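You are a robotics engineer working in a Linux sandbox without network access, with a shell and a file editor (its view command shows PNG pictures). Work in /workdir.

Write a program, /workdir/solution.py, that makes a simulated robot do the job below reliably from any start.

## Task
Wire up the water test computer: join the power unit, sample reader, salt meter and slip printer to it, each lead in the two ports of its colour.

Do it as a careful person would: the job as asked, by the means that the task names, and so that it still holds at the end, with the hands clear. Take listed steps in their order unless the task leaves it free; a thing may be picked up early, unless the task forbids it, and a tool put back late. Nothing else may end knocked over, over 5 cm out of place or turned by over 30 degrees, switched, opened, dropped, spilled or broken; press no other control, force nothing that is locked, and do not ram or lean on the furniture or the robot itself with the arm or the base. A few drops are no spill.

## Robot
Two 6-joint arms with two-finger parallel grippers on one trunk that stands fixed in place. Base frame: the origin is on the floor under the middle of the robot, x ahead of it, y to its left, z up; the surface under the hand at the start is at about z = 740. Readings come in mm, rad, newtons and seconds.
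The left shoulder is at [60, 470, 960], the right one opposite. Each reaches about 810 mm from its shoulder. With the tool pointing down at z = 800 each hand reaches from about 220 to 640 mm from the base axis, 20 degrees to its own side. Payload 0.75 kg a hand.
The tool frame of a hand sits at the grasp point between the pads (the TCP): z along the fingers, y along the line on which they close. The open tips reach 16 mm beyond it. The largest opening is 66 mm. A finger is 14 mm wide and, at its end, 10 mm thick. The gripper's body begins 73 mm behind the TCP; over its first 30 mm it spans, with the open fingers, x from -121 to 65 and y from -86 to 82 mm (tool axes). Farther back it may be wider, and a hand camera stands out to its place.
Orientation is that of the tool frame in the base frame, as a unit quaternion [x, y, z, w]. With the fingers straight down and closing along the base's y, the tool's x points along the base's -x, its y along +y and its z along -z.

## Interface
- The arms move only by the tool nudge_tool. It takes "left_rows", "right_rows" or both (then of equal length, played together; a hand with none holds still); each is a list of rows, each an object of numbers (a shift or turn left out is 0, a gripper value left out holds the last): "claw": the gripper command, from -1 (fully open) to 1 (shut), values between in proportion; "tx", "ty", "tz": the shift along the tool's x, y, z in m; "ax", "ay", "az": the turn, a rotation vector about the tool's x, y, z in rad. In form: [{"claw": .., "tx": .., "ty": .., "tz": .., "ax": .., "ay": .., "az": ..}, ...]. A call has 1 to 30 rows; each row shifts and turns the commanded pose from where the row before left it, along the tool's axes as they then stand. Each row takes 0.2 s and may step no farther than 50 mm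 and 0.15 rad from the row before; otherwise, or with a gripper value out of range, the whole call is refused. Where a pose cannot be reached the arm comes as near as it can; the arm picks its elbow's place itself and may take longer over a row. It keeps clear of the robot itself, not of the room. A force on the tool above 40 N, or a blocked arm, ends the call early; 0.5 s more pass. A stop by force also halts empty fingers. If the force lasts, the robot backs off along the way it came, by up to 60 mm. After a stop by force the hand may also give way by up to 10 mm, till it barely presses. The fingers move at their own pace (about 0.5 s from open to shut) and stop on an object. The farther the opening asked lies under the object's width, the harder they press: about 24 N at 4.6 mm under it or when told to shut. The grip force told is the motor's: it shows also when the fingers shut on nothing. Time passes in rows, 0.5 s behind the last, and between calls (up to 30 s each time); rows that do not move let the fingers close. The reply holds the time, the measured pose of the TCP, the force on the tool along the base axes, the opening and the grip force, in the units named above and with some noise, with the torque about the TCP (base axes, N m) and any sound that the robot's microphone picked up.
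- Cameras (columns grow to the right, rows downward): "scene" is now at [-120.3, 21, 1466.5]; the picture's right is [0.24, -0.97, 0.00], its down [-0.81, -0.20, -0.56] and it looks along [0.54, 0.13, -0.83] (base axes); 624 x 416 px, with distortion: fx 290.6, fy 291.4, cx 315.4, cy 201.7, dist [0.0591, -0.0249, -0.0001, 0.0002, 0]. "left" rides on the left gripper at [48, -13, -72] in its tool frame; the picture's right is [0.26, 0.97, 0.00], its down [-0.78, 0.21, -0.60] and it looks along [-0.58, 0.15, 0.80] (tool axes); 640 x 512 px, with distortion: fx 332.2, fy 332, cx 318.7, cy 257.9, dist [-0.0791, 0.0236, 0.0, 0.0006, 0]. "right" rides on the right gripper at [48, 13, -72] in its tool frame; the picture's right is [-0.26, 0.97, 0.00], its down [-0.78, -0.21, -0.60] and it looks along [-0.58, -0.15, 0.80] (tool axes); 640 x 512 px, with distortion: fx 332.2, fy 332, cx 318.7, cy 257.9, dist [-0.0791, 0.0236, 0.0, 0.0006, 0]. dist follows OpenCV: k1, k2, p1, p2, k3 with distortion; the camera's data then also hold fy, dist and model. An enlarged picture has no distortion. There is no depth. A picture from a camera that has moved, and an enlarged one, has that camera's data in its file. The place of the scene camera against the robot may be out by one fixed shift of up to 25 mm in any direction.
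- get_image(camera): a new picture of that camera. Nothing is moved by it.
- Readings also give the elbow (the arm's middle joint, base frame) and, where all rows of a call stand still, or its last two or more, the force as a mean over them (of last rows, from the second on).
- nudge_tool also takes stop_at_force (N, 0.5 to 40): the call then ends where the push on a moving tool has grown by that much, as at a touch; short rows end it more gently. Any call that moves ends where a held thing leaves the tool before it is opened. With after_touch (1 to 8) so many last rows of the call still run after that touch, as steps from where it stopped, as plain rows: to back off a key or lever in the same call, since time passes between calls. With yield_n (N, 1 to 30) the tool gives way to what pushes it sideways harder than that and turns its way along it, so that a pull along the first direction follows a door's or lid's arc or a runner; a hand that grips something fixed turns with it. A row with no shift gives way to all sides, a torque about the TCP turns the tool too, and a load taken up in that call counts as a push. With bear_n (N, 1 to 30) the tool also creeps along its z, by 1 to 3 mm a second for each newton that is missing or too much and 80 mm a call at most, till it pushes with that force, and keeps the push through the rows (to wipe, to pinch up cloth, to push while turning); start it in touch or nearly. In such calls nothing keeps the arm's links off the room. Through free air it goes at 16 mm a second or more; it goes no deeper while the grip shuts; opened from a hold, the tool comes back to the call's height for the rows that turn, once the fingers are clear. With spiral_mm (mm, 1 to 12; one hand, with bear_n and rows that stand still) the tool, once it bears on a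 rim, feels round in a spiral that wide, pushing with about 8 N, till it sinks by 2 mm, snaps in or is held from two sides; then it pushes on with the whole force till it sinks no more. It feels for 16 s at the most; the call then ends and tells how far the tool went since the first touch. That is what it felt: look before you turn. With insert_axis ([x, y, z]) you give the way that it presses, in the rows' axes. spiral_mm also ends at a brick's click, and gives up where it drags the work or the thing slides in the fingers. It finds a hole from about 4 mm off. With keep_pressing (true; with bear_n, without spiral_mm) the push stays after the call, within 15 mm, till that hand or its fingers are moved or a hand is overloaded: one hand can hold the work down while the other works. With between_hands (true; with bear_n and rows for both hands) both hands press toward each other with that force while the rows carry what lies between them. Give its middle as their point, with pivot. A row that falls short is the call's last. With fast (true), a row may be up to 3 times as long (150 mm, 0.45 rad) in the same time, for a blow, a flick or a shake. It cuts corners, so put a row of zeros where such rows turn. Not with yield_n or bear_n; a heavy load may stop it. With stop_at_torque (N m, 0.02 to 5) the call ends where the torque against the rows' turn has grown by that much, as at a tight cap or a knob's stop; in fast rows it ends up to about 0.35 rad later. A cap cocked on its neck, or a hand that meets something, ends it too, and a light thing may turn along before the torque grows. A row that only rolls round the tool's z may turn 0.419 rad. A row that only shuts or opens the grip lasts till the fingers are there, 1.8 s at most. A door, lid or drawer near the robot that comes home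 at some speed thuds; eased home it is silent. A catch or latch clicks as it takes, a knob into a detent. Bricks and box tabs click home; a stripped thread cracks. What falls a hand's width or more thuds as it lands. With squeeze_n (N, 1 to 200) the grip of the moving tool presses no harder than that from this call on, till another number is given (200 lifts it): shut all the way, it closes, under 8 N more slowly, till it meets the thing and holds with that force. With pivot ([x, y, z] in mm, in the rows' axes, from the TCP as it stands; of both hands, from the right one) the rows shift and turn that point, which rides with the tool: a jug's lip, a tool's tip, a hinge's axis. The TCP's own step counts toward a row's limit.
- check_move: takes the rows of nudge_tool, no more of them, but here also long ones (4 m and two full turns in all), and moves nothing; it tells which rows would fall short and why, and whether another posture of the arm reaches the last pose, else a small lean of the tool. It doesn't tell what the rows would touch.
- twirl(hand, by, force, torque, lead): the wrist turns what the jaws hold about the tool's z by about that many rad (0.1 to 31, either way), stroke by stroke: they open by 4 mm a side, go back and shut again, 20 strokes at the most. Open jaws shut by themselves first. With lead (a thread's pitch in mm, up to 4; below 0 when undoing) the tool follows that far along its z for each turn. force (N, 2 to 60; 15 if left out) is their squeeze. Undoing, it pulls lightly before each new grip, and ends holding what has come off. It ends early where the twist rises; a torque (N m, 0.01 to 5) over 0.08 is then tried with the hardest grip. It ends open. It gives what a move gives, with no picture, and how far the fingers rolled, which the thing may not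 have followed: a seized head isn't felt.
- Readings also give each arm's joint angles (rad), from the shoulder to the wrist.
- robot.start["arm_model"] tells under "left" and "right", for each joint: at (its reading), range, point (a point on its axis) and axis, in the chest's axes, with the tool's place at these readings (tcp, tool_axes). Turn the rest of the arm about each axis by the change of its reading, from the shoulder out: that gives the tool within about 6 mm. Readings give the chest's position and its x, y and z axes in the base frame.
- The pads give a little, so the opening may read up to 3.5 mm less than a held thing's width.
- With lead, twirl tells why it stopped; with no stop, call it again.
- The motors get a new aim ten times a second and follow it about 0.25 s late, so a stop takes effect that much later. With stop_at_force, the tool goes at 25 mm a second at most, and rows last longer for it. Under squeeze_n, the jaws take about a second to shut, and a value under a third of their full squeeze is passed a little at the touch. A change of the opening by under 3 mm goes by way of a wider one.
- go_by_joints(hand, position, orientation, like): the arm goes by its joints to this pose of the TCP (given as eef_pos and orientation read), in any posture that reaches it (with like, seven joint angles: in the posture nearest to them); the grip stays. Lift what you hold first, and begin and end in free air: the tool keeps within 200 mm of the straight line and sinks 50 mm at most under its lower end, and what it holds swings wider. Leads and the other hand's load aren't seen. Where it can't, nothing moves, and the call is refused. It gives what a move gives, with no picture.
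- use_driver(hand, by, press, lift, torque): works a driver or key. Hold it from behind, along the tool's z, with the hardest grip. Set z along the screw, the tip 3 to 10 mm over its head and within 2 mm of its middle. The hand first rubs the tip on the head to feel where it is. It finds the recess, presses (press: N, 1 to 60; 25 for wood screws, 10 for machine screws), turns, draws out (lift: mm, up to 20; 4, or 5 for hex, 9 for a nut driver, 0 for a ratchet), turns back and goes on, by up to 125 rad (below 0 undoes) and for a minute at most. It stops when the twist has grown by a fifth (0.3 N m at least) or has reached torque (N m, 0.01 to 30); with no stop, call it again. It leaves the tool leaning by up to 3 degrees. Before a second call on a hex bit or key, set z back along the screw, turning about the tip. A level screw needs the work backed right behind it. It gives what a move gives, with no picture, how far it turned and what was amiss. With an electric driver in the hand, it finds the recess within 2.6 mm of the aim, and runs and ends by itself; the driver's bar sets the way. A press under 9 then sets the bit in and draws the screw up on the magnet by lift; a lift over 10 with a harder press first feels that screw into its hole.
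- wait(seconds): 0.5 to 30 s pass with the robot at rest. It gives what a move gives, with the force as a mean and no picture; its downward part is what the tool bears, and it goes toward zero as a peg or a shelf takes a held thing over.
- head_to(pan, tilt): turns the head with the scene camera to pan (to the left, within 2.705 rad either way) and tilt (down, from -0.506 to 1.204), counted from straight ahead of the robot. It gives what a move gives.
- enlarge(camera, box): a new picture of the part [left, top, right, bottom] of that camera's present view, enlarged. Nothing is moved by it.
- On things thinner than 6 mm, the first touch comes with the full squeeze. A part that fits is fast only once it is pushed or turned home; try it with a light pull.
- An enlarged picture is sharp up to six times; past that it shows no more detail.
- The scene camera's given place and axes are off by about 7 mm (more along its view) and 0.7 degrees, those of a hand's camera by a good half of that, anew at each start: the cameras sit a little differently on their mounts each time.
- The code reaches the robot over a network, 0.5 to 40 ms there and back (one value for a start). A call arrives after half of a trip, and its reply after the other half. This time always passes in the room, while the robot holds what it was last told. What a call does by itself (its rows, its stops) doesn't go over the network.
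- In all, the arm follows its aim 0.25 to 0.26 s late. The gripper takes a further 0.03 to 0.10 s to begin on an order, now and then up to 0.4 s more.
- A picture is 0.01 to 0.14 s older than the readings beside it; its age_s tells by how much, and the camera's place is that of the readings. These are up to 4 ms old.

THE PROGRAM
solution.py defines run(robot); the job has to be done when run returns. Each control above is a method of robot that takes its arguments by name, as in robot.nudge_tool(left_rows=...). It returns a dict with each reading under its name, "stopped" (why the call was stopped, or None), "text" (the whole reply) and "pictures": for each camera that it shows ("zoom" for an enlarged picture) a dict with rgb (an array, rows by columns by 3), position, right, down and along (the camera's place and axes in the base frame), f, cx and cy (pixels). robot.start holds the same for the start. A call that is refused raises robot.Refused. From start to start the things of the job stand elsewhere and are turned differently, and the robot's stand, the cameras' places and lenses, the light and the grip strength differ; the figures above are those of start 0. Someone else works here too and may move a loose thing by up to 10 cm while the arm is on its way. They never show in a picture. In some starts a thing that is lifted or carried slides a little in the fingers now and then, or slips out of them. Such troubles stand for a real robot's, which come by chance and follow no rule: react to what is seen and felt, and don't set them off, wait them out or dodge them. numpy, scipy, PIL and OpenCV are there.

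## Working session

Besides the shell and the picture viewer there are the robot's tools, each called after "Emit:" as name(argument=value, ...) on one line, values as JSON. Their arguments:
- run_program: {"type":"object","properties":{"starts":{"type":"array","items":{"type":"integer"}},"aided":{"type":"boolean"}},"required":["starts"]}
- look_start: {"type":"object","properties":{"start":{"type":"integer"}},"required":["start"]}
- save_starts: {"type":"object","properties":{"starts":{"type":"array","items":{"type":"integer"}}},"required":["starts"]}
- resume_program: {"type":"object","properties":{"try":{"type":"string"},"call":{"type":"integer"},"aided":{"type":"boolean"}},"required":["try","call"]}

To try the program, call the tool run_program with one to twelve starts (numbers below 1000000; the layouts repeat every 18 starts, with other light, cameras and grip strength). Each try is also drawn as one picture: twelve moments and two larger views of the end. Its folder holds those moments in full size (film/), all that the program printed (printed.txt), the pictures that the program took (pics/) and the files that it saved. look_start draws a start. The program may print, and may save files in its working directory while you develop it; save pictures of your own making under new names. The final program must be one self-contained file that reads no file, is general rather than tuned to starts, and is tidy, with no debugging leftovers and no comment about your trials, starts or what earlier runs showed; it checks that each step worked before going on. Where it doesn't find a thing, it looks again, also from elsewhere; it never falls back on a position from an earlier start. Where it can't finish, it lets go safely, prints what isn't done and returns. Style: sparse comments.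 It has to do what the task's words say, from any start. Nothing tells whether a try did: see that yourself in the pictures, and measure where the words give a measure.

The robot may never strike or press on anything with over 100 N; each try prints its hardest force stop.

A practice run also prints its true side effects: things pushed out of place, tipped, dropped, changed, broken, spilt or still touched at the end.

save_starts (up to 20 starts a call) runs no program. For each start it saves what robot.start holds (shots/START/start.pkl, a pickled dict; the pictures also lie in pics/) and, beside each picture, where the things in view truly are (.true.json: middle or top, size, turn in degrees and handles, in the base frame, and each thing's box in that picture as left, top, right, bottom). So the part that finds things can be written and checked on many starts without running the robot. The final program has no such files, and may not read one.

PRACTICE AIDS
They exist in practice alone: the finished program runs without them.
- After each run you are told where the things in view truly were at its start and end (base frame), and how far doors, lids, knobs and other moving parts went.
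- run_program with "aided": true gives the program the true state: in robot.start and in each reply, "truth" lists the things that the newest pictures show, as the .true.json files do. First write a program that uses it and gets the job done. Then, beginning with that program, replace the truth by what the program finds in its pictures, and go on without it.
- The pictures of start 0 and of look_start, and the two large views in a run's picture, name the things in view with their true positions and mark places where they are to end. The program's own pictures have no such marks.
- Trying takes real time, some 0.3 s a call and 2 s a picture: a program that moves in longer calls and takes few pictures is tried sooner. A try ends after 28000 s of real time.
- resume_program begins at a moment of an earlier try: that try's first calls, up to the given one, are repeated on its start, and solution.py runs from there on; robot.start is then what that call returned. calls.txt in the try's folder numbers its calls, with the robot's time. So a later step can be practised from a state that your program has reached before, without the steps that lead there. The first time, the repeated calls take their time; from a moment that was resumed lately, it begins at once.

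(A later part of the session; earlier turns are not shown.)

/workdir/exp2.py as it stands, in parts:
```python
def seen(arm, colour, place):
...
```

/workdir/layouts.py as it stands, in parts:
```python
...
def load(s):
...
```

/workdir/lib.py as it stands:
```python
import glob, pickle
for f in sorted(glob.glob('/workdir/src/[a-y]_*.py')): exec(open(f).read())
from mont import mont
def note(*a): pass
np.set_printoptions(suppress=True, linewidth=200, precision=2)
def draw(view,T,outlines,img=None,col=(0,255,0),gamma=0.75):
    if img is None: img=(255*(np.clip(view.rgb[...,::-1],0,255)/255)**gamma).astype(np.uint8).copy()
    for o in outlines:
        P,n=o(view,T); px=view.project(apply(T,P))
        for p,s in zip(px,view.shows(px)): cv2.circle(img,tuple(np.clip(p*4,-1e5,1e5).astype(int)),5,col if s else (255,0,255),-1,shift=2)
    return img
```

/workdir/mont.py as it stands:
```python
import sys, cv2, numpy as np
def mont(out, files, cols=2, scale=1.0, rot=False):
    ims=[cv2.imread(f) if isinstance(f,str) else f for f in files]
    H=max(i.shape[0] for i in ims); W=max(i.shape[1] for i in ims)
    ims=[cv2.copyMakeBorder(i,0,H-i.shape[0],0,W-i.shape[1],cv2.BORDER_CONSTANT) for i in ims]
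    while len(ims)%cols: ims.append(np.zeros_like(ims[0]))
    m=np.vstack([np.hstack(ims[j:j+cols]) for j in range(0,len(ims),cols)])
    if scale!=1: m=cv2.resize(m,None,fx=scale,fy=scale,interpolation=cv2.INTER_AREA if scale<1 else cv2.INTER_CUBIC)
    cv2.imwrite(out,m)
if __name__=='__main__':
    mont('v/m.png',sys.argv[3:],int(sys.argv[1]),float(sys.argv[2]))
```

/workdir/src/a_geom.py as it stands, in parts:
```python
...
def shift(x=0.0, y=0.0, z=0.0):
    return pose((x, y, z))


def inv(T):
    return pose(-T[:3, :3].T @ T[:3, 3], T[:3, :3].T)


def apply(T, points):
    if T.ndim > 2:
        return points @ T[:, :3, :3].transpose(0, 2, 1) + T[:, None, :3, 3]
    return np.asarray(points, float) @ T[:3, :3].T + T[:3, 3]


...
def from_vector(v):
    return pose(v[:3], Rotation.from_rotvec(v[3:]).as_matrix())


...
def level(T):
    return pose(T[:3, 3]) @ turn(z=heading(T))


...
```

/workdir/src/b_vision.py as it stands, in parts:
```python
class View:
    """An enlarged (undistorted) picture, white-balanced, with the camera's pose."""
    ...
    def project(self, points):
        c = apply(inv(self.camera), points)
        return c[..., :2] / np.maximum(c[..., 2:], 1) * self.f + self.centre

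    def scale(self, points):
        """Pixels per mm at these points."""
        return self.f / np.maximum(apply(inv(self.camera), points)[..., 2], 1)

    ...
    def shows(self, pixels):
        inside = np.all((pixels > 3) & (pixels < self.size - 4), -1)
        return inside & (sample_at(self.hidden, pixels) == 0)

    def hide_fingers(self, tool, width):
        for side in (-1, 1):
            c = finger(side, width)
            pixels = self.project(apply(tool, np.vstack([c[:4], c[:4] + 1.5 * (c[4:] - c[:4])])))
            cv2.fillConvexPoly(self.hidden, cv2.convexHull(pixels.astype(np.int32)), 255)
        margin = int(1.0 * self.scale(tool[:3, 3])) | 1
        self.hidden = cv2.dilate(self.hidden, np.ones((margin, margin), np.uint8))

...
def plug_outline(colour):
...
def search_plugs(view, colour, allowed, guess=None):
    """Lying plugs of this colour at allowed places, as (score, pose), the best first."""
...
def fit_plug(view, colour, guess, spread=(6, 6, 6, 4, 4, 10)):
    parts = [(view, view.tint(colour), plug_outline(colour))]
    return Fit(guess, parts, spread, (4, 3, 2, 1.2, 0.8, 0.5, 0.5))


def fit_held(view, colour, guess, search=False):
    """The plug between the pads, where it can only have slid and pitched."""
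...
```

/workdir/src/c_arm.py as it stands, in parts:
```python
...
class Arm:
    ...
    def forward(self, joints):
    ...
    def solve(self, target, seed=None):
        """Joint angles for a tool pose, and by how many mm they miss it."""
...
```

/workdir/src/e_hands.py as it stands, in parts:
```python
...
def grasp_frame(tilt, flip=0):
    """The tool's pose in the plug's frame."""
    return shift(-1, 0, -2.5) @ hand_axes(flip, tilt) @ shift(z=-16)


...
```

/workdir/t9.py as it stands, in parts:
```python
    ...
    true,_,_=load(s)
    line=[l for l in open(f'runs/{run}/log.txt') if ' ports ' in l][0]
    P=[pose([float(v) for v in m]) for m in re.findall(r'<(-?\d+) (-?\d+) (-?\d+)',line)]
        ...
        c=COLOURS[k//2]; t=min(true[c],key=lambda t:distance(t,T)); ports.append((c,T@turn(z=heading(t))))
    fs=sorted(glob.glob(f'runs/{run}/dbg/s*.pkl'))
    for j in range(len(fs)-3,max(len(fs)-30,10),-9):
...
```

View /workdir/v/m.png

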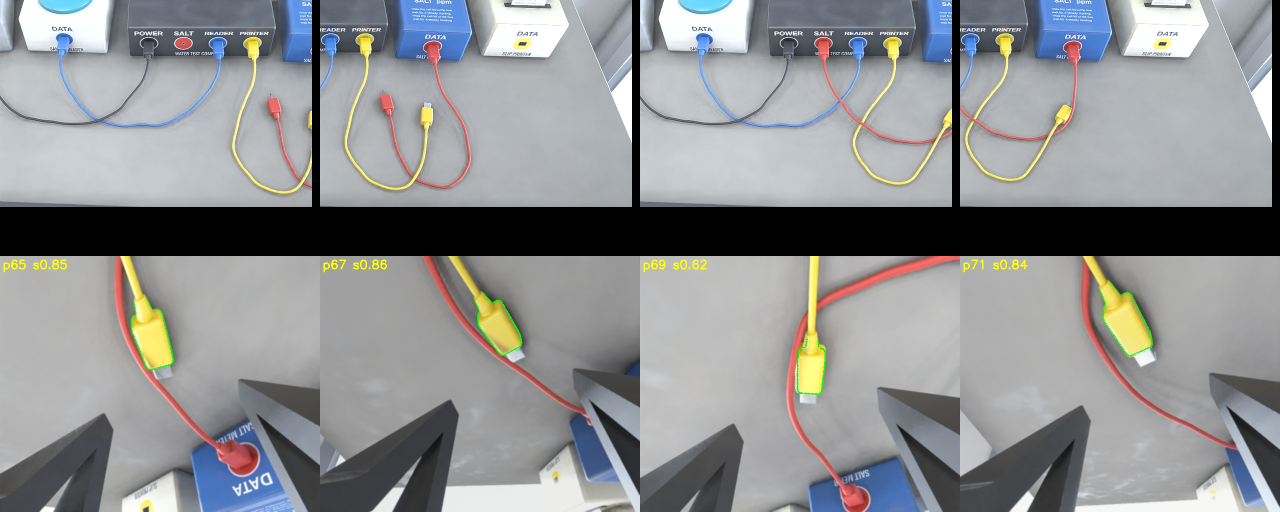

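```bash
cd /workdir && cat layouts.py | head -40; ls shots | tr '\n' ' '; cat t7.py | head -50
```

```text
from lib import *
import json
DEV={'black':'power unit','blue':'sample reader','red':'salt meter','yellow':'slip printer'}
def load(s):
    T={}
    for f in glob.glob(f'shots/{s}/pics/*.true.json'):
        for t in json.load(open(f))['things']: T.setdefault(t['name'],{})[tuple(t['centre'])]=t
    P=lambda t: pose(t['centre'])@turn(z=t['yaw']+90)
    C=P(list(T['test computer'].values())[0]); C[2,3]=780
    ports={};plugs={}
    for c,o,d in (('black',93,390),('red',31,-222),('blue',-31,240),('yellow',-93,-375)):
        D=P(list(T[DEV[c]].values())[0])@shift(-75) if DEV[c] in T else pose((C[0,3]-80,C[1,3]+d,0)); D[2,3]=780
        ports[c]=sorted([C@shift(-75,o),D],key=lambda T:T[1,3])
        plugs[c]=sorted((P(t)@shift(-4) for t in T[c+' plug'].values()),key=lambda T:T[1,3])
    return ports,plugs,T
if __name__=='__main__':
    BGR=dict(black=(30,30,30),blue=(255,80,0),red=(0,0,230),yellow=(0,190,220))
    ims=[]
    for s in range(18):
        ports,plugs,T=load(s)
        im=np.full((190,470,3),235,np.uint8); px=lambda p:(int((620-p[1])*0.4),int((620-p[0])*0.4))
        for c in COLOURS:
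            for P in ports[c]: cv2.circle(im,px(P[:3,3]),5,BGR[c],-1)
            for P in plugs[c]: cv2.arrowedLine(im,px(apply(P,[-25,0,0])),px(apply(P,[25,0,0])),BGR[c],3,tipLength=.3)
            if len(plugs[c])==2:
                a,b=plugs[c]; L=T.get(c+' lead')
                if L:
                    k=list(L.values())[0]['corners']; 
                    mid=np.mean(sorted(k,key=lambda q:q[0])[:2],0)
                    q=np.array([apply(a,[-25,0,0]),apply(a,[-230,0,0]),apply(b,[-230,0,0]),apply(b,[-25,0,0])])
                    t=np.linspace(0,1,30)[:,None]; cv=(1-t)**3*q[0]+3*t*(1-t)**2*q[1]+3*t*t*(1-t)*q[2]+t**3*q[3]
                    cv2.polylines(im,[np.array([px(p) for p in cv])],False,BGR[c],1)
        cv2.putText(im,str(s),(3,15),0,.5,(0,120,0),2); cv2.rectangle(im,(0,0),(469,189),(0,0,0)); ims.append(im)
    cv2.imwrite('v/m.png',np.vstack([np.hstack(ims[i:i+3]) for i in range(0,18,3)]))
0 1 10 11 12 13 14 15 16 17 2 3 4 5 6 7 8 9 from lib import *
import json,time
class R:
    Refused=Exception
    def check_move(self,**k): return {'text':''}
DEV={'black':'power unit','blue':'sample reader','red':'salt meter','yellow':'slip printer'}
for s in range(18):
    r=R(); r.start=pickle.load(open(f'shots/{s}/start.pkl','rb')); job=Job(r); b=job.bench
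    T={}
    for f in glob.glob(f'shots/{s}/pics/*.true.json'):
        for t in json.load(open(f))['things']: T.setdefault(t['name'],{})[tuple(t['centre'])]=t
    P=lambda t: pose(t['centre'])@turn(z=t['yaw']+90)
    C=P(list(T['test computer'].values())[0]); C[2,3]=780
    for c,o,d in (('black',93,390),('red',31,-222),('blue',-31,240),('yellow',-93,-375)):
        p=Port(c,C@shift(-75,o)); p.on_computer=True; b.ports.append(p)
        D=P(list(T[DEV[c]].values())[0])@shift(-75) if DEV[c] in T else pose((C[0,3]-80,C[1,3]+d,0)); D[2,3]=780
        b.ports.append(Port(c,D))
    o='%2d'%s
    for c in COLOURS:
        plugs=sorted((P(t)@shift(-4) for t in T[c+' plug'].values()),key=lambda T:T[1,3])
        for plug,port in zip(plugs,b.ports_of(c)):
            w=sorted(job.direct_ways(plug[None],port),key=lambda w:w[0][0])
            if w and w[0][0][0]<100: o+=' %s%d:%-4.1f'%(w[0][1].side[0],round(np.degrees(np.arcsin(w[0][2][0,2]))),w[0][0][0])
            else:
                k=min((strain(b,a,port.place@shift(-15)@grasp_frame(t))[0],a.side[0],t) for a in job.arms for t in PORT_TILTS)
                o+=' *%s%d:%-3.0f'%(k[1],k[2],k[0])
        o+=' |'
    print(o)
```

```bash
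cd /workdir && python3 layouts.py
```

```text
(no output)
```

View /workdir/v/m.png

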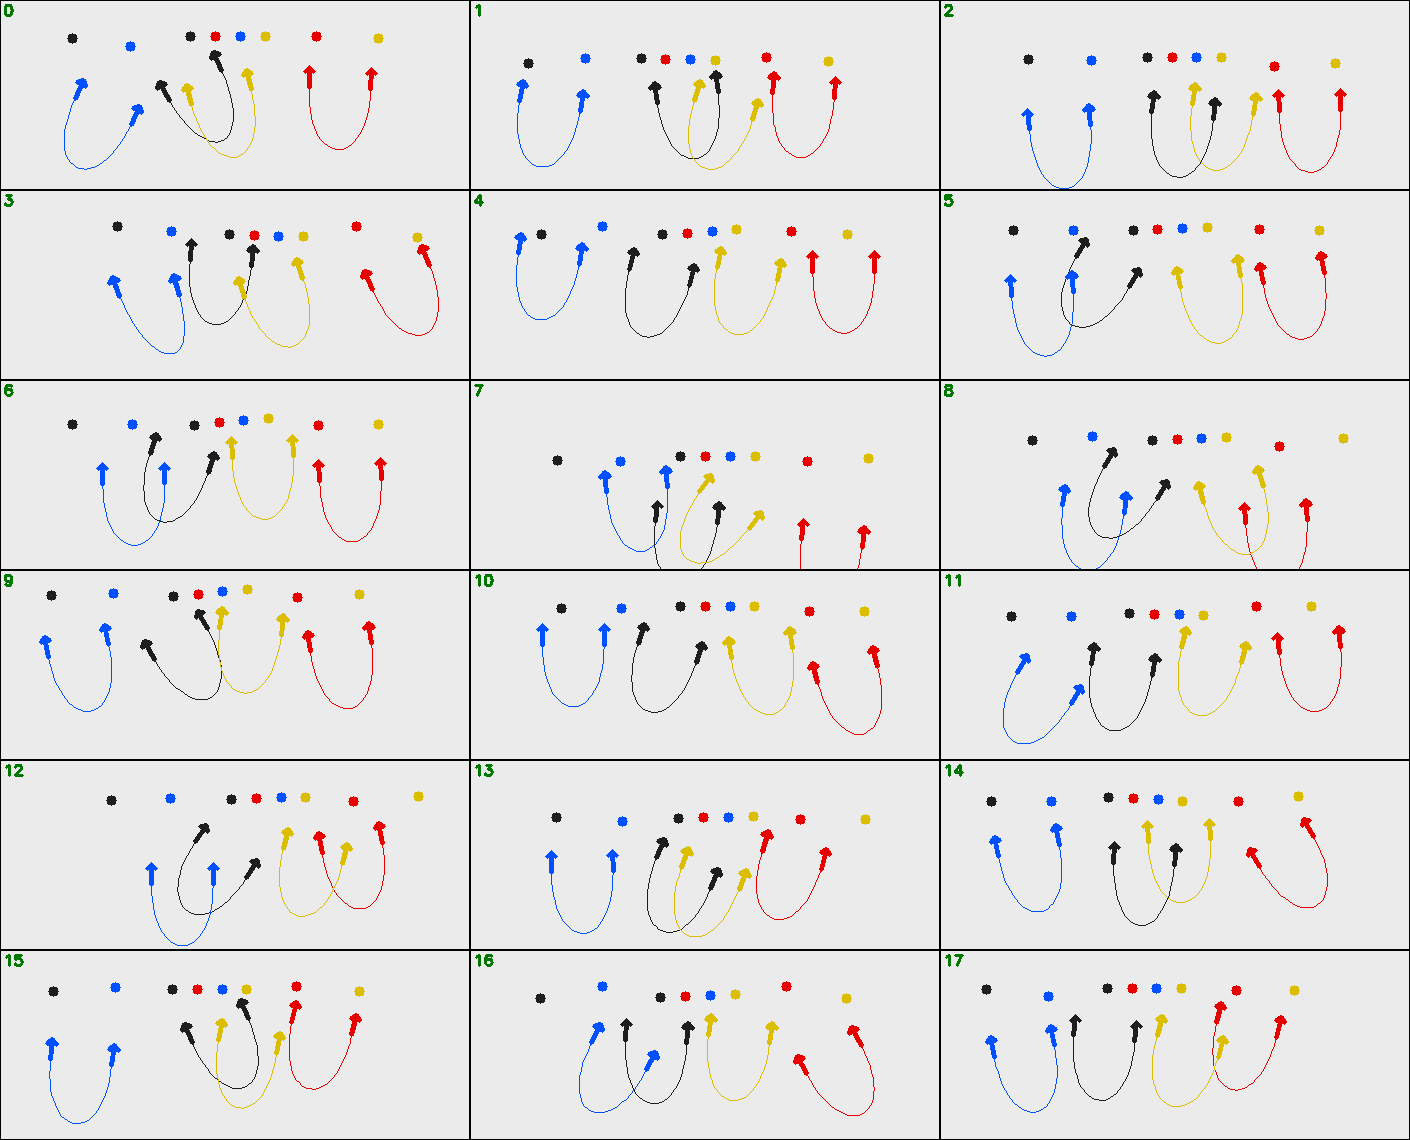

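```bash
cd /workdir && cat > ba.py <<'E'
# before/after scene strips round the moves that match a pattern
import pickle,cv2,numpy as np,glob,re,sys
from lib import *
def strip(run,call,after):
    ns=sorted(int(f[-7:-4]) if f[-8]=='s' else int(f[-8:-4]) for f in glob.glob(f'runs/{run}/dbg/s*.pkl'))
    ns=[n for n in ns if n>call][:3] if after else [n for n in ns if n<call][-3:]
    xs=np.arange(620,180,-1.25); ys=np.arange(560,-520,-1.25)
    P=np.stack(np.meshgrid(xs,ys,[748],indexing='ij'),-1)[:,:,0]
    out=np.zeros(P.shape[:2]+(3,),np.float32)
    for n in ns:
        p=pickle.load(open(f'runs/{run}/dbg/s{n:03d}.pkl','rb')); v=View(p); px=v.project(P).astype(np.float32)
        im=cv2.remap(v.rgb,px,None,cv2.INTER_LINEAR); m=im.min(2)>0
        m=cv2.erode(m.astype(np.uint8),np.ones((3,3)))>0; out[m]=im[m]
    im=(255*(np.clip(out[...,::-1],0,255)/255)**0.75).astype(np.uint8).copy()
    cv2.putText(im,f'{run} {call}{"+" if after else "-"}',(3,18),0,0.7,(0,255,255),2); return im
if __name__=='__main__':
    pat=sys.argv[1]; ims=[]; a,b=map(int,sys.argv[2].split(':'))
    for run in sys.argv[3:]:
        c=[int(l[1:].split()[0]) for l in open(f'runs/{run}/log.txt') if re.search('plan '+pat,l)]
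        if c: ims+=[strip(run,c[0],0)[40:,a:b],strip(run,c[-1],1)[40:,a:b]]
    for i,im in enumerate(ims): ims[i]=im=im.copy(); cv2.putText(im,sys.argv[3+i//2],(3,18),0,0.7,(0,255,255),2)
    mont('v/m.png',ims,4,0.65)
E
python3 ba.py "the blue port of the computer" 0:560 016_start9 017_start33 017_start2 018_start39 018_start48 018_start37
```

```text
(no output)
```

View /workdir/v/m.png

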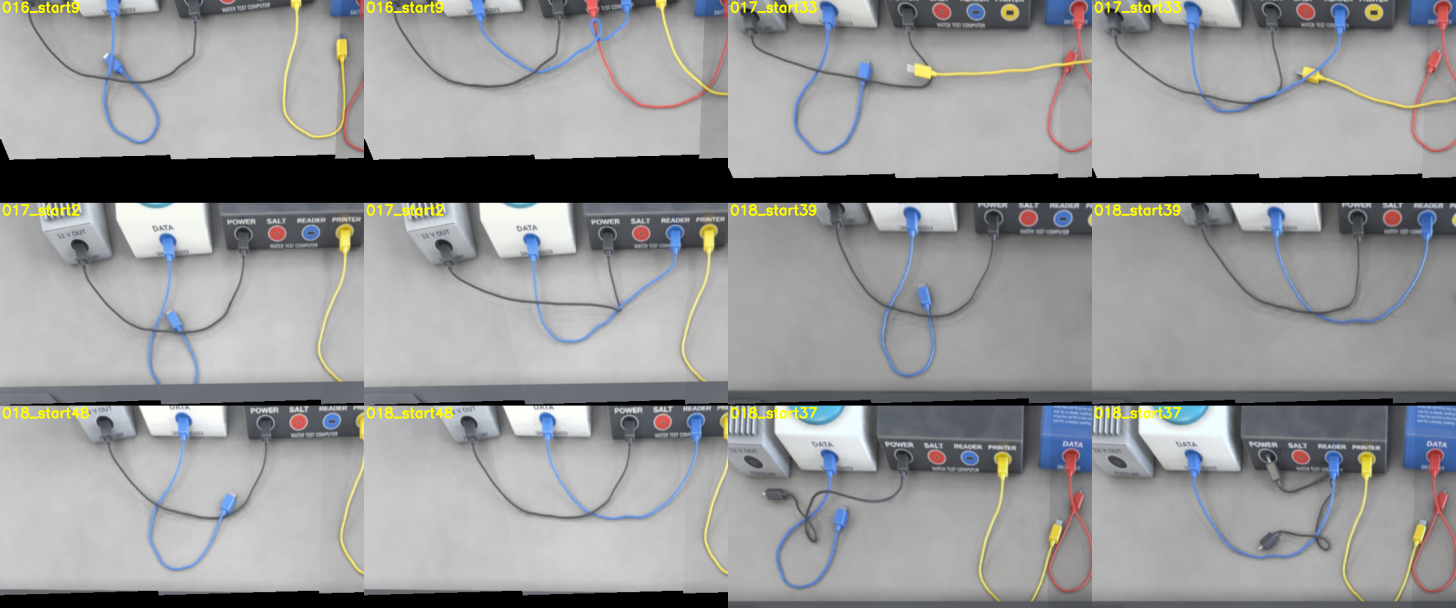

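```bash
cd /workdir && cat > st1.py <<'E'
import re,sys,glob,numpy as np
np.set_printoptions(precision=1,suppress=True,linewidth=200)
V=lambda s:[np.array(x.split(),float) for x in re.findall(r'\[([-0-9. ]+)\]',s)]
for run in sys.argv[1:]:
    rec=None
    for l in open(f'runs/{run}/log.txt'):
        w=l.split()
        if not l.startswith('#'):
            if rec and 'held' in rec and 'done' not in rec: print(rec['name'],rec['txt'],'FAIL'); rec['done']=1
            continue
        t=w[2]
        if t=='plan': rec=dict(name='%s %-6s %-4s %s%2d'%(run[-2:],w[4],w[8][:4],re.search('(left|right) tilt',l)[1][0],float(re.search('tilt (\S+)',l)[1])),ne=0,ns=0,nb=0)
        if rec is None: continue
        if t=='plug': rec['dz']=V(l)[0][2]; rec['s1']=w[5]
        if t=='plug2': rec['s2']=l.split(']')[1].split()[0]
        if t=='held' and 'held' not in rec: rec['held']=V(l)[0]; rec['txt']='dz %4.1f s %s %s held x%5.1f z%5.1f p%5.1f s %s'%(rec['dz'],rec['s1'],rec['s2'],*rec['held'][[0,2,4]],l.split(']')[1].split()[0])
        if t=='enter': rec['ne']+=1
        if t=='BACK': rec['nb']+=1
        if t=='seat' and 'done' not in rec:
            rec['ns']+=1
            if 'True' in l: print(rec['name'],rec['txt'],'| e%d s%d b%d'%(rec['ne'],rec['ns'],rec['nb']),'snap at',V(l)[0],'F',V(l)[1][:2].round()); rec['done']=1
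E
python3 st1.py 018_start43 018_start48 018_start37 018_start39 017_start33 | cut -c1-150
```

```text
43 blue   samp l20 dz  1.2 s 0.98 0.97 held x -0.8 z  1.0 p -1.2 s 0.98 | e9 s2 b0 snap at [ 8.7  0.3 -0.8] F [-18.  11.]
43 black  comp l14 dz -1.3 s 0.54 0.79 held x -1.6 z  2.1 p -1.8 s 0.91 | e5 s3 b0 snap at [11.2  0.4 -1.3] F [-20.  19.]
43 red    salt r14 dz -2.6 s 0.90 0.97 held x -2.0 z  0.7 p  2.0 s 0.98 | e3 s5 b0 snap at [15.4 -1.3 -1.5] F [-18. -12.]
43 black  powe l14 dz -2.0 s 0.63 0.77 held x -1.3 z  0.6 p -0.5 s 0.68 | e3 s4 b0 snap at [12.9  1.1 -2.4] F [-22.   6.]
43 yellow comp r20 dz -4.1 s 0.94 0.98 held x -1.0 z  0.7 p  0.3 s 0.98 | e5 s6 b0 snap at [15.1 -1.7 -1. ] F [-21. -22.]
43 blue   comp l38 dz  4.9 s 0.98 0.98 held x -1.8 z  0.8 p -3.0 s 0.99 | e20 s7 b1 snap at [10.   0.4 -1.2] F [-21.  28.]
43 black  comp l26 dz -2.4 s 0.69 0.80 held x -3.8 z  2.1 p -3.0 s 0.95 | e3 s4 b0 snap at [13.2  0.4 -2.6] F [-17.  18.]
43 red    comp l32 dz -3.1 s 0.99 0.97 held x -0.5 z  1.1 p  0.2 s 0.99 | e4 s5 b0 snap at [14.1  0.1 -1. ] F [-16.  20.]
43 yellow slip r14 dz -4.0 s 0.98 0.98 held x -0.6 z  0.7 p -1.6 s 0.98 | e4 s4 b0 snap at [14.  -1.4 -0.8] F [-22.  -3.]
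48 red    salt r20 dz -0.4 s 0.94 0.94 held x  0.5 z  1.0 p  1.1 s 0.99 | e3 s2 b0 snap at [14.6  0.6 -1.1] F [-19.  -9.]
48 black  comp l32 dz -0.4 s 0.57 0.69 held x -1.2 z  1.7 p -1.3 s 0.93 | e2 s2 b0 snap at [12.   0.8 -2.3] F [-23.  25.]
48 blue   samp l20 dz -2.9 s 0.99 0.98 held x -0.1 z  0.5 p -1.2 s 0.97 | e4 s2 b0 snap at [10.4 -0.4 -0.9] F [-24.  15.]
48 black  powe l20 dz -3.3 s 0.56 0.67 held x -0.7 z  1.3 p -1.2 s 0.86 | e3 s2 b0 snap at [11.9  0.1 -1.6] F [-23.   5.]
48 yellow comp r20 dz -0.3 s 0.82 0.87 held x  0.6 z  0.4 p -0.6 s 0.97 | e3 s4 b0 snap at [14.9  0.3 -1.3] F [-23. -16.]
48 blue   comp r26 dz  0.6 s 0.96 0.97 held x  0.9 z  0.6 p -0.5 s 0.98 | e2 s3 b0 snap at [10.9  0.8 -1.8] F [-22. -20.]
48 red    comp r32 dz -0.2 s 0.97 0.98 held x -0.2 z  0.8 p -0.5 s 0.99 | e2 s4 b0 snap at [15.7  0.7 -1. ] F [-22. -24.]
48 yellow slip r20 dz  7.6 s 0.84 0.89 held x  0.0 z  0.2 p -2.5 s 0.71 | e3 s3 b0 snap at [14.2  0.4 -0.2] F [-15.   0.]
37 blue   samp l14 dz -5.5 s 0.98 0.99 held x  1.1 z -0.0 p -0.5 s 0.98 | e2 s1 b0 snap at [ 9.3  0.2 -0.6] F [-18.   5.]
37 red    salt r26 dz -2.9 s 0.71 0.97 held x  0.1 z  0.5 p -1.3 s 0.93 | e3 s5 b0 snap at [14.  -1.2 -1.6] F [-16. -14.]
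37 black  comp l20 dz -1.0 s 0.60 0.83 held x -1.6 z  1.2 p -4.0 s 0.88 | e4 s2 b0 snap at [10.9  0.2 -1.3] F [-21.  14.]
37 black  powe l14 dz  6.9 s 0.36 0.40 held x  8.7 z-10.7 p  1.1 s 0.88 FAIL
37 yellow comp l32 dz -0.2 s 0.94 0.96 held x -0.0 z  1.4 p -1.1 s 0.98 | e2 s5 b0 snap at [12.4 -0.4 -1.5] F [-20.  23.]
37 blue   comp l14 dz -4.9 s 0.97 0.79 held x  9.0 z  1.8 p  1.6 s 0.98 FAIL
37 blue   comp l20 dz -3.6 s 0.96 0.98 held x  0.5 z -1.4 p -4.8 s 0.91 | e4 s4 b0 snap at [10.9 -0.4 -1.2] F [-25.  24.]
37 red    comp l26 dz  2.1 s 0.95 0.97 held x -1.3 z -0.1 p -1.0 s 0.98 | e2 s2 b0 snap at [14.1 -0.1 -0.8] F [-18.  16.]
37 yellow slip r20 dz -1.1 s 0.70 0.86 held x -1.1 z -0.7 p -2.8 s 0.76 | e3 s4 b0 snap at [14.8 -0.7 -2.2] F [-24. -10.]
37 black  comp l26 dz -2.3 s 0.60 0.67 held x -0.2 z  3.0 p  1.5 s 0.84 | e2 s3 b0 snap at [12.4  0.5 -1.3] F [-16.  11.]
39 black  comp l32 dz -7.5 s 0.69 0.75 held x -2.9 z  3.7 p -2.5 s 0.82 | e2 s3 b0 snap at [12.7  0.4 -2. ] F [-21.  20.]
39 red    salt r26 dz -0.6 s 0.92 0.95 held x  0.3 z  1.1 p -0.5 s 0.87 | e2 s1 b0 snap at [13.9  0.3 -0.6] F [-17.  -8.]
39 blue   samp l20 dz -0.2 s 0.92 0.93 held x  0.8 z  0.8 p -1.2 s 0.97 | e3 s2 b0 snap at [ 9.4 -0.5 -0.5] F [-21.  13.]
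39 black  powe l26 dz -9.5 s 0.67 0.72 held x -3.3 z  5.3 p -2.4 s 0.76 | e4 s4 b0 snap at [11.8  0.6 -1.2] F [-19.   5.]
39 yellow comp r20 dz -4.7 s 0.63 0.78 held x -5.6 z 10.6 p 18.9 s 0.65 FAIL
39 yellow comp r26 dz -2.1 s 0.94 0.96 held x-10.2 z -8.8 p 28.6 s 0.55 FAIL
39 yellow comp r20 dz -2.7 s 0.65 0.75 held x -4.5 z  3.3 p -9.1 s 0.68 FAIL
39 yellow slip r14 dz -0.7 s 0.87 0.91 held x  1.0 z -2.8 p-11.4 s 0.63 FAIL
39 yellow slip r14 dz -1.2 s 0.65 0.77 held x -2.4 z  5.8 p -1.3 s 0.67 FAIL
39 yellow slip r14 dz -1.4 s 0.63 0.77 held x -3.1 z  7.6 p  2.8 s 0.73 FAIL
39 blue   comp r32 dz  6.4 s 0.93 0.96 held x  0.6 z -0.1 p -2.6 s 0.95 | e2 s4 b0 snap at [12.4 -0.5 -1.2] F [-23. -22.]
39 red    comp r38 dz  4.0 s 0.89 0.98 held x  0.6 z  2.4 p  0.0 s 0.94 | e3 s2 b0 snap at [12.2 -0.5 -0.9] F [-19. -22.]
39 yellow slip r14 dz -0.7 s 0.67 0.71 held x -1.1 z  3.5 p -0.8 s 0.65 FAIL
39 yellow slip r14 dz -1.9 s 0.66 0.67 held x -6.4 z  9.4 p  7.7 s 0.65 | e3 s2 b0 snap at [11.  -0.3 -0.4] F [-30.  -2.]
39 yellow comp r14 dz -6.3 s 0.74 0.69 held x  0.8 z  4.3 p -1.6 s 0.67 | e2 s4 b0 snap at [15.  -1.6 -2. ] F [-17. -11.]
33 red    salt r20 dz  2.9 s 0.98 0.97 held x  1.5 z  0.4 p  0.5 s 0.85 | e4 s4 b0 snap at [14.1  0.4 -0.6] F [-22. -17.]
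33 black  comp l14 dz -4.8 s 0.72 0.63 held x -0.7 z  2.1 p -1.3 s 0.77 | e6 s5 b0 snap at [10.6  0.2 -1.4] F [-21.  13.]
33 blue   samp l14 dz -2.4 s 0.97 0.99 held x  0.3 z  0.1 p -0.2 s 0.99 | e17 s2 b1 snap at [10.  -0.4 -0.7] F [-22.   5.]
33 black  powe l14 dz  0.6 s 0.66 0.69 held x -1.3 z  1.1 p -1.9 s 0.81 | e10 s3 b0 snap at [10.1 -0.5 -2.6] F [-20.   0.]
33 yellow slip r20 dz -1.5 s 0.98 0.99 held x  0.7 z -0.1 p  1.6 s 0.98 | e3 s4 b0 snap at [13.9  0.9 -0.6] F [-24.  -9.]
33 blue   comp l20 dz  1.2 s 0.85 0.88 held x -0.9 z  0.1 p  0.2 s 0.96 | e6 s5 b0 snap at [10.7 -0.3 -2.1] F [ 2. -8.]
33 red    comp l32 dz  1.7 s 0.98 0.98 held x -0.7 z  0.9 p -2.2 s 0.99 | e3 s4 b0 snap at [13.6  0.4 -0.7] F [-16.  12.]
33 yellow comp r44 dz  6.8 s 0.97 0.98 held x -0.4 z  0.5 p -0.7 s 0.73 | e3 s8 b0 snap at [13.5  1.2 -0.3] F [-21. -27.]/workdir/st1.py:12: SyntaxWarning: invalid escape sequence '\S'
  if t=='plan': rec=dict(name='%s %-6s %-4s %s%2d'%(run[-2:],w[4],w[8][:4],re.search('(left|right) tilt',l)[1][0],float(re.search('tilt (\S+)',l)[1])),ne=0,ns=0,nb=0)
```

```bash
cd /workdir && cat > ds.py <<'E'
# dataset of hand looks: (run, pic number, kind, colour, tilt, flip)
from lib import *
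import re
def getview(run,n):
    p=pickle.load(open('runs/%s/dbg/%03d.pkl'%(run,n),'rb'))
    v=View(p['pic'],p['camera']); v.hide_fingers(p['tool'],p['width']); return v,p
def items(runs):
    for run in runs:
        first=False
        for l in open(f'runs/{run}/log.txt'):
            w=l.split()
            if not l.startswith('#'): continue
            if w[2]=='plan': colour=w[4]; tilt=float(re.search(r'tilt (\S+)',l)[1])
            if w[2]=='grip': first=True; gx=float(w[3])
            if w[2] in('plug','plug2'): yield run,int(w[1][1:]),w[2],colour,tilt,0
            if w[2]=='held': yield run,int(w[1][1:]),'held0' if first else 'held',colour,tilt,gx; first=False
def guess(p,kind,tilt,gx):
    g=grasp_frame(tilt)
    if kind.startswith('held'): return p['tool']@inv(shift(gx+1)@g)
    return level(p['tool']@inv(shift(0,0,55 if kind=='plug' else 24)@g))
RUNS='017_start33 017_start2 016_start9 018_start43 018_start48 018_start37 018_start39'.split()
def crop(v,T,im,size=250,mm=28):
    c=v.project(apply(T,[-3,0,0])); k=size/(2*mm*v.scale(T[:3,3]))
    return cv2.warpAffine(im,np.array([[k,0,size/2-k*c[0]],[0,k,size/2-k*c[1]]]),(size,size),flags=cv2.INTER_LINEAR)
E
cat > t12.py <<'E'
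from ds import *
ims=[];seen={}
for run,n,kind,colour,tilt,gx in items(RUNS):
    if colour!='black' or kind not in('plug2','held0'): continue
    seen[run,kind]=seen.get((run,kind),0)+1
    if seen[run,kind]>1 or run=='018_start37': continue
    v,p=getview(run,n); g=guess(p,kind,tilt,gx)
    if kind=='plug2':
        c=search_plugs(v,'black',lambda q:np.linalg.norm(q-g[:3,3])<30,g)[0][1]; f=fit_plug(v,'black',c)
    else: f=fit_held(v,'black',g,True)
    im=(255*(np.clip(v.rgb[...,::-1],0,255)/255)**0.7).astype(np.uint8).copy()
    P,_=plug_outline('black')(v,f.pose); px=v.project(apply(f.pose,P))
    for q in px[v.shows(px)][::2]: cv2.circle(im,tuple((q*4).astype(int)),4,(0,255,0),-1,shift=2)
    im=crop(v,f.pose,im,370,25); cv2.putText(im,'%s %d %.2f'%(run[-2:],n,f.support),(3,15),0,.6,(0,255,255),2); ims.append(im)
mont('v/m.png',ims,4)
E
python3 t12.py
```

```text
(no output)
```

View /workdir/v/m.png

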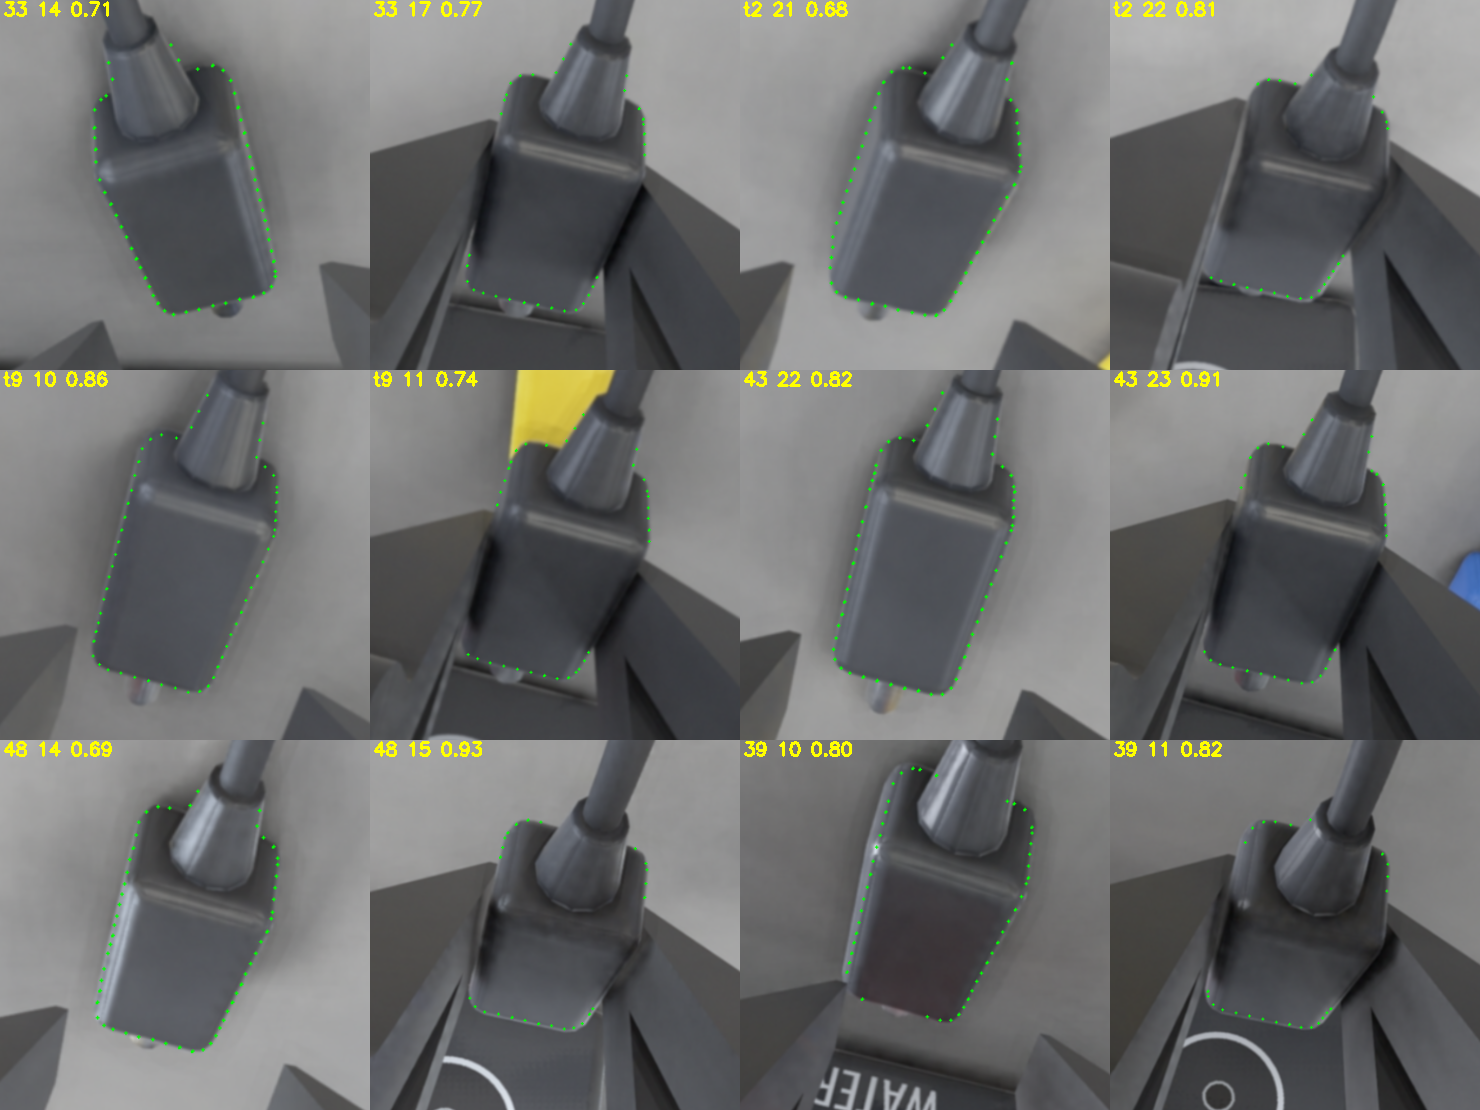

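```bash
cd /workdir && for r in 018_start48 017_start33 017_start2; do echo $r; grep -E "inspect the black port of the power|inspect the red port of the salt|inspect the blue port of the sa|inspect the yellow port of the sl" runs/$r/log.txt | head -4 | cut -c1-140; awk '/plan the black port of the power/{f=1} f&&/ port \[/{print; exit}' runs/$r/log.txt; done; cat > j9.py <<'E'
from lib import *
import sys
class R: Refused=Exception
for run in sys.argv[1:]:
    D=pickle.load(open(f'runs/{run}/rec.pkl','rb')); r=R(); r.start=dict(D['start'],pictures=dict(left=None,right=None))
    for side in ('left','right'):
        a=Arm(r,side); C=a.tool; L=[];Tq=[];seg=[]
        s=0
        for e in D['rec']:
            if e['side']!=side: continue
            for row in e['rows']: C=C@from_vector(np.array([row.get(k,0) for k in ('tx','ty','tz','ax','ay','az')])*[1000,1000,1000,1,1,1])
            if e['stopped']: C=e['tool']; s+=1; continue
            if len(e['rows'])>2 and not e['rows'][-1]:
                J=a.forward(e['joints'])[1]
                L.append(a.solve(C,e['joints'])[0]-e['joints']); Tq.append(J.T@np.r_[np.array(e['force'])/1000,e['torque']]); seg.append((s,*e['tool'][:3,3]))
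        L,Tq,seg=map(np.array,(L,Tq,seg))
        ok=(np.diff(seg[:,0])==0)&(np.linalg.norm(np.diff(seg[:,1:],axis=0),axis=1)<20)
        dL,dT=np.diff(L,axis=0)[ok],np.diff(Tq,axis=0)[ok]
        K=[-np.sum(dL[:,j]*dT[:,j])/np.sum(dL[:,j]**2) for j in range(6)]
        print(run,side,ok.sum(),'K',np.round(K,0),'r',np.round([np.corrcoef(dL[:,j],dT[:,j])[0,1] for j in range(6)],2))
E
python3 j9.py 018_start43 018_start48 018_start39 017_start33
```

```text
018_start48
#360 p80 inspect the blue port of the sample reader gap -0.70 1.00 45 0.63 [0.8 1.5 1.7 0.0 -0.4 0.5] [-0.2 -0.1 -0.0 -0.0 0.0]
#362 p81 inspect the black port of the power unit gap -0.74 1.00 48 0.37 [0.1 1.0 2.2 0.0 -0.3 1.0] [-0.4 -0.0 0.0 -0.0 0.0]
#377 p87 inspect the yellow port of the slip printer gap -0.52 0.99 41 0.43 [-1.0 -0.3 1.1 -0.0 -0.4 -0.5] [0.2 -0.0 -0.0 0.0 -0.0]
#386 p89 inspect the blue port of the sample reader gap -0.68 0.97 45 0.64 [-0.4 0.1 0.1 0.0 -0.4 0.5] [-0.2 -0.1 -0.0 -0.0 0.0]
#150 p34 port [0.3 3.1 -0.9 -0.0 -0.6 7.9] 0.96 100
017_start33
#427 p86 inspect the blue port of the sample reader gap -0.44 0.98 41 0.77 [1.5 -0.7 1.2 0.0 -0.7 0.4] [0.1 -0.1 0.0 0.0 -0.0]
#429 p87 inspect the black port of the power unit gap -1.17 1.00 47 0.37 [0.9 -0.6 2.2 0.0 -0.3 0.1] [-0.8 0.0 -0.0 0.0 -0.0]
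#435 p89 inspect the red port of the salt meter gap -0.60 1.00 48 0.67 [-2.6 2.1 1.6 -0.0 -0.1 -0.2] [0.2 -0.1 0.0 -0.0 0.0]
#437 p90 inspect the yellow port of the slip printer gap -0.58 0.99 42 0.67 [-3.1 2.6 1.0 0.0 -0.2 0.1] [0.2 -0.1 -0.0 0.0 0.0]
#205 p40 port [-0.2 3.3 0.7 -0.0 -1.7 4.8] 0.96 114
017_start2
#690 p133 inspect the blue port of the sample reader gap -0.45 1.00 41 0.67 [-4.7 -7.2 1.9 -0.0 -0.0 -0.7] [-0.0 -0.0 0.0 0.0 0.0]
#692 p134 inspect the black port of the power unit gap 1.95 0.99 48 0.42 [-3.6 -7.5 2.2 -0.0 -0.3 -0.2] [-1.6 -0.0 0.0 0.0 0.1]
#706 p135 inspect the black port of the power unit gap -0.07 1.00 46 0.35 [-1.1 -1.3 -0.8 0.0 -0.3 0.3] [-0.6 -0.0 0.0 0.0 0.0]
#732 p144 inspect the blue port of the sample reader gap 0.12 1.00 40 0.73 [-1.2 0.0 -0.7 -0.0 -0.0 -0.6] [-0.2 -0.1 0.0 0.0 0.0]
#254 p48 port [6.5 7.0 2.4 -0.0 1.2 15.9] 0.96 112
018_start43 left 107 K [ 71.  66. 276.  21.  43.   2.] r [-0.17 -0.53 -0.61 -0.31 -0.1  -0.17]
018_start43 right 55 K [ 94.  66. 269.   5.  18.   2.] r [-0.51 -0.44 -0.66 -0.11  0.   -0.21]
018_start48 left 30 K [ 51. -41. 307. -12. -66.  -2.] r [-0.29  0.42 -0.82  0.34  0.42  0.16]
018_start48 right 63 K [ 77. 125. 211.   3.  46.   1.] r [-0.19 -0.52 -0.59 -0.06 -0.23 -0.12]
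018_start39 left 42 K [137.  20. 264.  18.  23.  -0.] r [-0.43 -0.16 -0.64 -0.48 -0.12  0.06]
018_start39 right 347 K [ 81.  82. 304.  10.  13.   3.] r [-0.28 -0.68 -0.79 -0.16 -0.02 -0.29]
017_start33 left 96 K [144.  79. 387.   5.  59.   1.] r [-0.56 -0.52 -0.6  -0.15 -0.17 -0.09]
017_start33 right 48 K [147. -14. 267.  19.  21.   1.] r [-0.38  0.02 -0.7  -0.28 -0.08 -0.11]
```

```bash
cd /workdir && cat > j10.py <<'E'
from lib import *
import sys
class R: Refused=Exception
dL=[];dT=[];info=[]
for run in sys.argv[1:]:
    D=pickle.load(open(f'runs/{run}/rec.pkl','rb')); r=R(); r.start=dict(D['start'],pictures=dict(left=None,right=None))
    for side in ('left','right'):
        a=Arm(r,side); C=a.tool; prev=None
        for e in D['rec']:
            if e['side']!=side: continue
            for row in e['rows']: C=C@from_vector(np.array([row.get(k,0) for k in ('tx','ty','tz','ax','ay','az')])*[1000,1000,1000,1,1,1])
            if e['stopped']: C=e['tool']; prev=None; continue
            if len(e['rows'])>2 and not e['rows'][-1] and e['held']:
                J=a.forward(e['joints'])[1]; F=np.array(e['force'])
                cur=(a.solve(C,e['joints'])[0]-e['joints'],J.T@np.r_[F/1000,e['torque']],e['tool'][:3,3],F,e['n'],C[:3,3]-e['tool'][:3,3],np.array(e['torque']))
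                if prev and cur[4]==prev[4]+1 and np.linalg.norm(cur[2]-prev[2])<3 and F[0]<-12 and prev[3][0]<-12:
                    dL.append(cur[0]-prev[0]); dT.append(cur[1]-prev[1]); info.append((run[-2:],side[0],cur[4],cur[2].round(),cur[5],F,cur[6],cur[0]*1000,cur[1]))
                prev=cur
dL,dT=np.array(dL),np.array(dT)
print(len(dL),'K',np.round([-np.sum(dL[:,j]*dT[:,j])/np.sum(dL[:,j]**2) for j in range(6)]),'r',np.round([np.corrcoef(dL[:,j],dT[:,j])[0,1] for j in range(6)],2), 'sd',dL.std(0)*1000,dT.std(0))
np.set_printoptions(precision=1)
for i in info:
    if i[0]=='43' and (332<=i[2]<=339 or 270<i[2]<276 or 476<i[2]<484): print(*i)
E
python3 j10.py 018_start43 018_start48 018_start39 017_start33 018_start37; python3 -c "
import pickle;D=pickle.load(open('runs/018_start43/rec.pkl','rb'));m=D['start']['arm_model']['left']
for k in m: print(k,m[k])"
```

```text
277 K [141.  89.  83.   6.  42.   4.] r [-0.48 -0.17 -0.19 -0.14 -0.29 -0.21] sd [2.09 2.34 3.82 4.94 5.74 5.6 ] [0.57 0.83 1.19 0.14 0.57 0.08]
43 l 333 [406. -34. 795.] [ 8.2 -0.8 -1.5] [-16.5  22.2   6.6] [ 0.2 -0.1  0.2] [-11.1  11.5 -12.9 -11.9 -16.3  -7.8] [0.4 0.6 5.7 1.2 4.9 0.1]
43 l 334 [406. -34. 795.] [ 9.1 -0.4 -1.5] [-19.8  28.1   6. ] [-0.  -0.1  0.1] [-12.4  11.2 -11.4 -14.4 -18.9  -2.5] [0.1 1.9 7.6 1.7 5.9 0.1]
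43 l 337 [410. -34. 795.] [10.  -0.6 -1.6] [-20.6  28.1   6.9] [0.5 0.  0.5] [-11.8  14.8 -15.7 -21.7 -17.1   7. ] [0.1 1.9 7.9 1.7 6.5 0.1]
43 l 338 [410. -34. 795.] [ 8.6 -0.6 -1.8] [-14.9  18.6   6.7] [0.5 0.  0.5] [-10.   12.8 -11.7 -20.4 -17.3   8.8] [0.5 0.2 4.8 1.1 4.5 0.1]
43 l 339 [411. -34. 795.] [ 8.7 -0.6 -1.7] [-15.4  19.2   5.8] [0.4 0.1 0.5] [ -9.9  14.3 -15.  -20.  -14.    7.1] [0.5 0.9 5.3 1.3 4.7 0.1]
43 r 271 [411. -86. 794.] [ 8.4  1.4 -2.4] [-22.1 -21.6  11. ] [ 0.1 -0.2 -0.1] [-11.3  14.8 -15.   -9.2 -18.4 -13.9] [ 0.8 -0.8  7.8  1.   5.   0.1]
43 r 272 [412. -86. 794.] [ 8.5  2.  -2.2] [-19.6 -18.9   9.2] [-0.1 -0.  -0.2] [-11.9  15.7 -18.7  -2.4 -16.1 -16.4] [ 0.7 -0.2  7.3  1.   4.7  0.1]
43 r 273 [412. -87. 794.] [ 9.7  0.8 -2.5] [-18.1 -16.7  10.4] [-0.5  0.2 -0.3] [-15.3  15.9 -17.8  -2.2 -17.8 -17.5] [ 0.7 -0.9  6.4  0.9  4.6  0.2]
43 r 274 [415. -86. 794.] [ 8.9  1.7 -2.4] [-21.2 -22.5  11.4] [ 0.1 -0.3 -0.1] [-11.1  16.1 -17.3  -9.6 -18.2 -14.2] [ 0.  -1.1  7.7  0.8  5.1  0.2]
43 r 275 [415. -86. 794.] [ 9.2  1.4 -2.2] [-24.2 -22.2  11.5] [ 0.1 -0.2 -0.1] [-10.7  14.6 -13.5 -17.6 -22.7 -11. ] [ 1.3 -0.8  8.3  1.2  5.3  0.1]
43 r 478 [ 402. -375.  794.] [ 9.6 -2.   3.3] [-22.2  -4.7   9.2] [ 0.1 -0.4  0.1] [ -8.7   3.3 -18.2 -22.9  -5.4  15.5] [ 0.6  0.1  7.5  0.2  3.5 -0.1]
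43 r 479 [ 404. -375.  794.] [ 8.9 -2.4  3.1] [-20.  -4.   8.] [ 0.  -0.2  0. ] [ -9.9   2.7 -16.6 -20.   -4.9   9.8] [ 0.6  0.3  6.9  0.2  3.3 -0. ]
43 r 480 [ 405. -375.  794.] [ 9.5 -2.2  3.2] [-21.8  -2.9   7.8] [ 0.1 -0.4 -0. ] [ -9.4   2.6 -16.2 -22.5  -9.    6.6] [1.1 0.4 7.4 0.4 3.4 0. ]
43 r 481 [ 406. -375.  794.] [10.3 -2.5  3.4] [-25.5  -2.9  10.9] [ 0.1 -0.4 -0. ] [-10.9   3.4 -18.6 -21.3  -7.9   3.8] [ 1.4 -0.1  8.3  0.5  4.   0. ]
43 r 482 [ 406. -375.  794.] [10.4 -2.6  3.3] [-24.4  -3.1  10.9] [ 0.1 -0.5 -0. ] [-11.3   3.9 -18.8 -21.2  -8.2   3.4] [ 1.2 -0.4  7.8  0.5  3.7  0. ]
at [0.89099, 0.21956, 0.0, 1.43222, 0.00105, 1.5029, 0.88942]
range [[-3.05433, 3.05433], [-1.81514, 1.22173], [0.0, 0.0], [0.03491, 3.10669], [-3.05433, 3.05433], [-1.8326, 2.19911], [-3.05433, 3.05433]]
point [[60.0, 470.0, -48.0], [60.0, 470.0, 0.0], [60.0, 470.0, 0.0], [137.6, 374.0, 279.8], [263.0, 219.0, 263.6], [325.6, 141.5, 255.6], [324.7, 142.5, 150.8]]
axis [[0.0, 0.0, -1.0], [0.7776, 0.6287, 0.0], [0.0, 0.0, 0.0], [0.7776, 0.6287, 0.0], [-0.6266, 0.7751, 0.0809], [0.7776, 0.6288, -0.0011], [0.009, -0.0095, 0.9999]]
slides [False, False, False, False, False, False, False]
tcp [323.9, 143.4, 55.8]
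tool_axes [[-1.0, 0.0006, 0.0083], [0.0006, 1.0, 0.0095], [-0.0083, 0.0095, -0.9999]]
```

```bash
cd /workdir && grep -E "plan|register" runs/017_start2/log.txt | head -9 | cut -c1-120; python3 - <<'E'
from ba import *
ims=[]
for run in ('017_start2','018_start48'):
    c=[int(l[1:].split()[0]) for l in open(f'runs/{run}/log.txt') if ' plan ' in l][:6]
    ims+=[strip(run,20,0)[:280,:400]]+[strip(run,k,0)[:280,:400] for k in c[1:]]
mont('v/m.png',ims,6,0.6)
E
```

```text
#21 p1 register left [-5.6 31.4 -6.2] 0.90
#24 p2 register right [-15.0 18.4 1.6] 0.95
#35 p4 plan the red port of the salt meter <385 -396 747 y3> right tilt 14.00 cost 2.69 spot None
#127 p19 plan the black port of the computer <358 -79 747 y-3> left tilt 20.00 cost 0.06 spot None
#167 p29 plan the blue port of the sample reader <325 381 747 y6> left tilt 14.00 cost 7.35 spot None
#222 p40 plan the black port of the power unit <372 76 747 y-45> left tilt 14.00 cost 0.13 spot None
#279 p52 plan the yellow port of the computer <394 -30 747 y-9> right tilt 20.00 cost 0.04 spot None
#388 p72 plan the yellow port of the computer <367 -103 747 y-30> right tilt 26.00 cost 0.32 spot None
#390 p73 register right [-10.9 19.1 0.7] 0.93
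```

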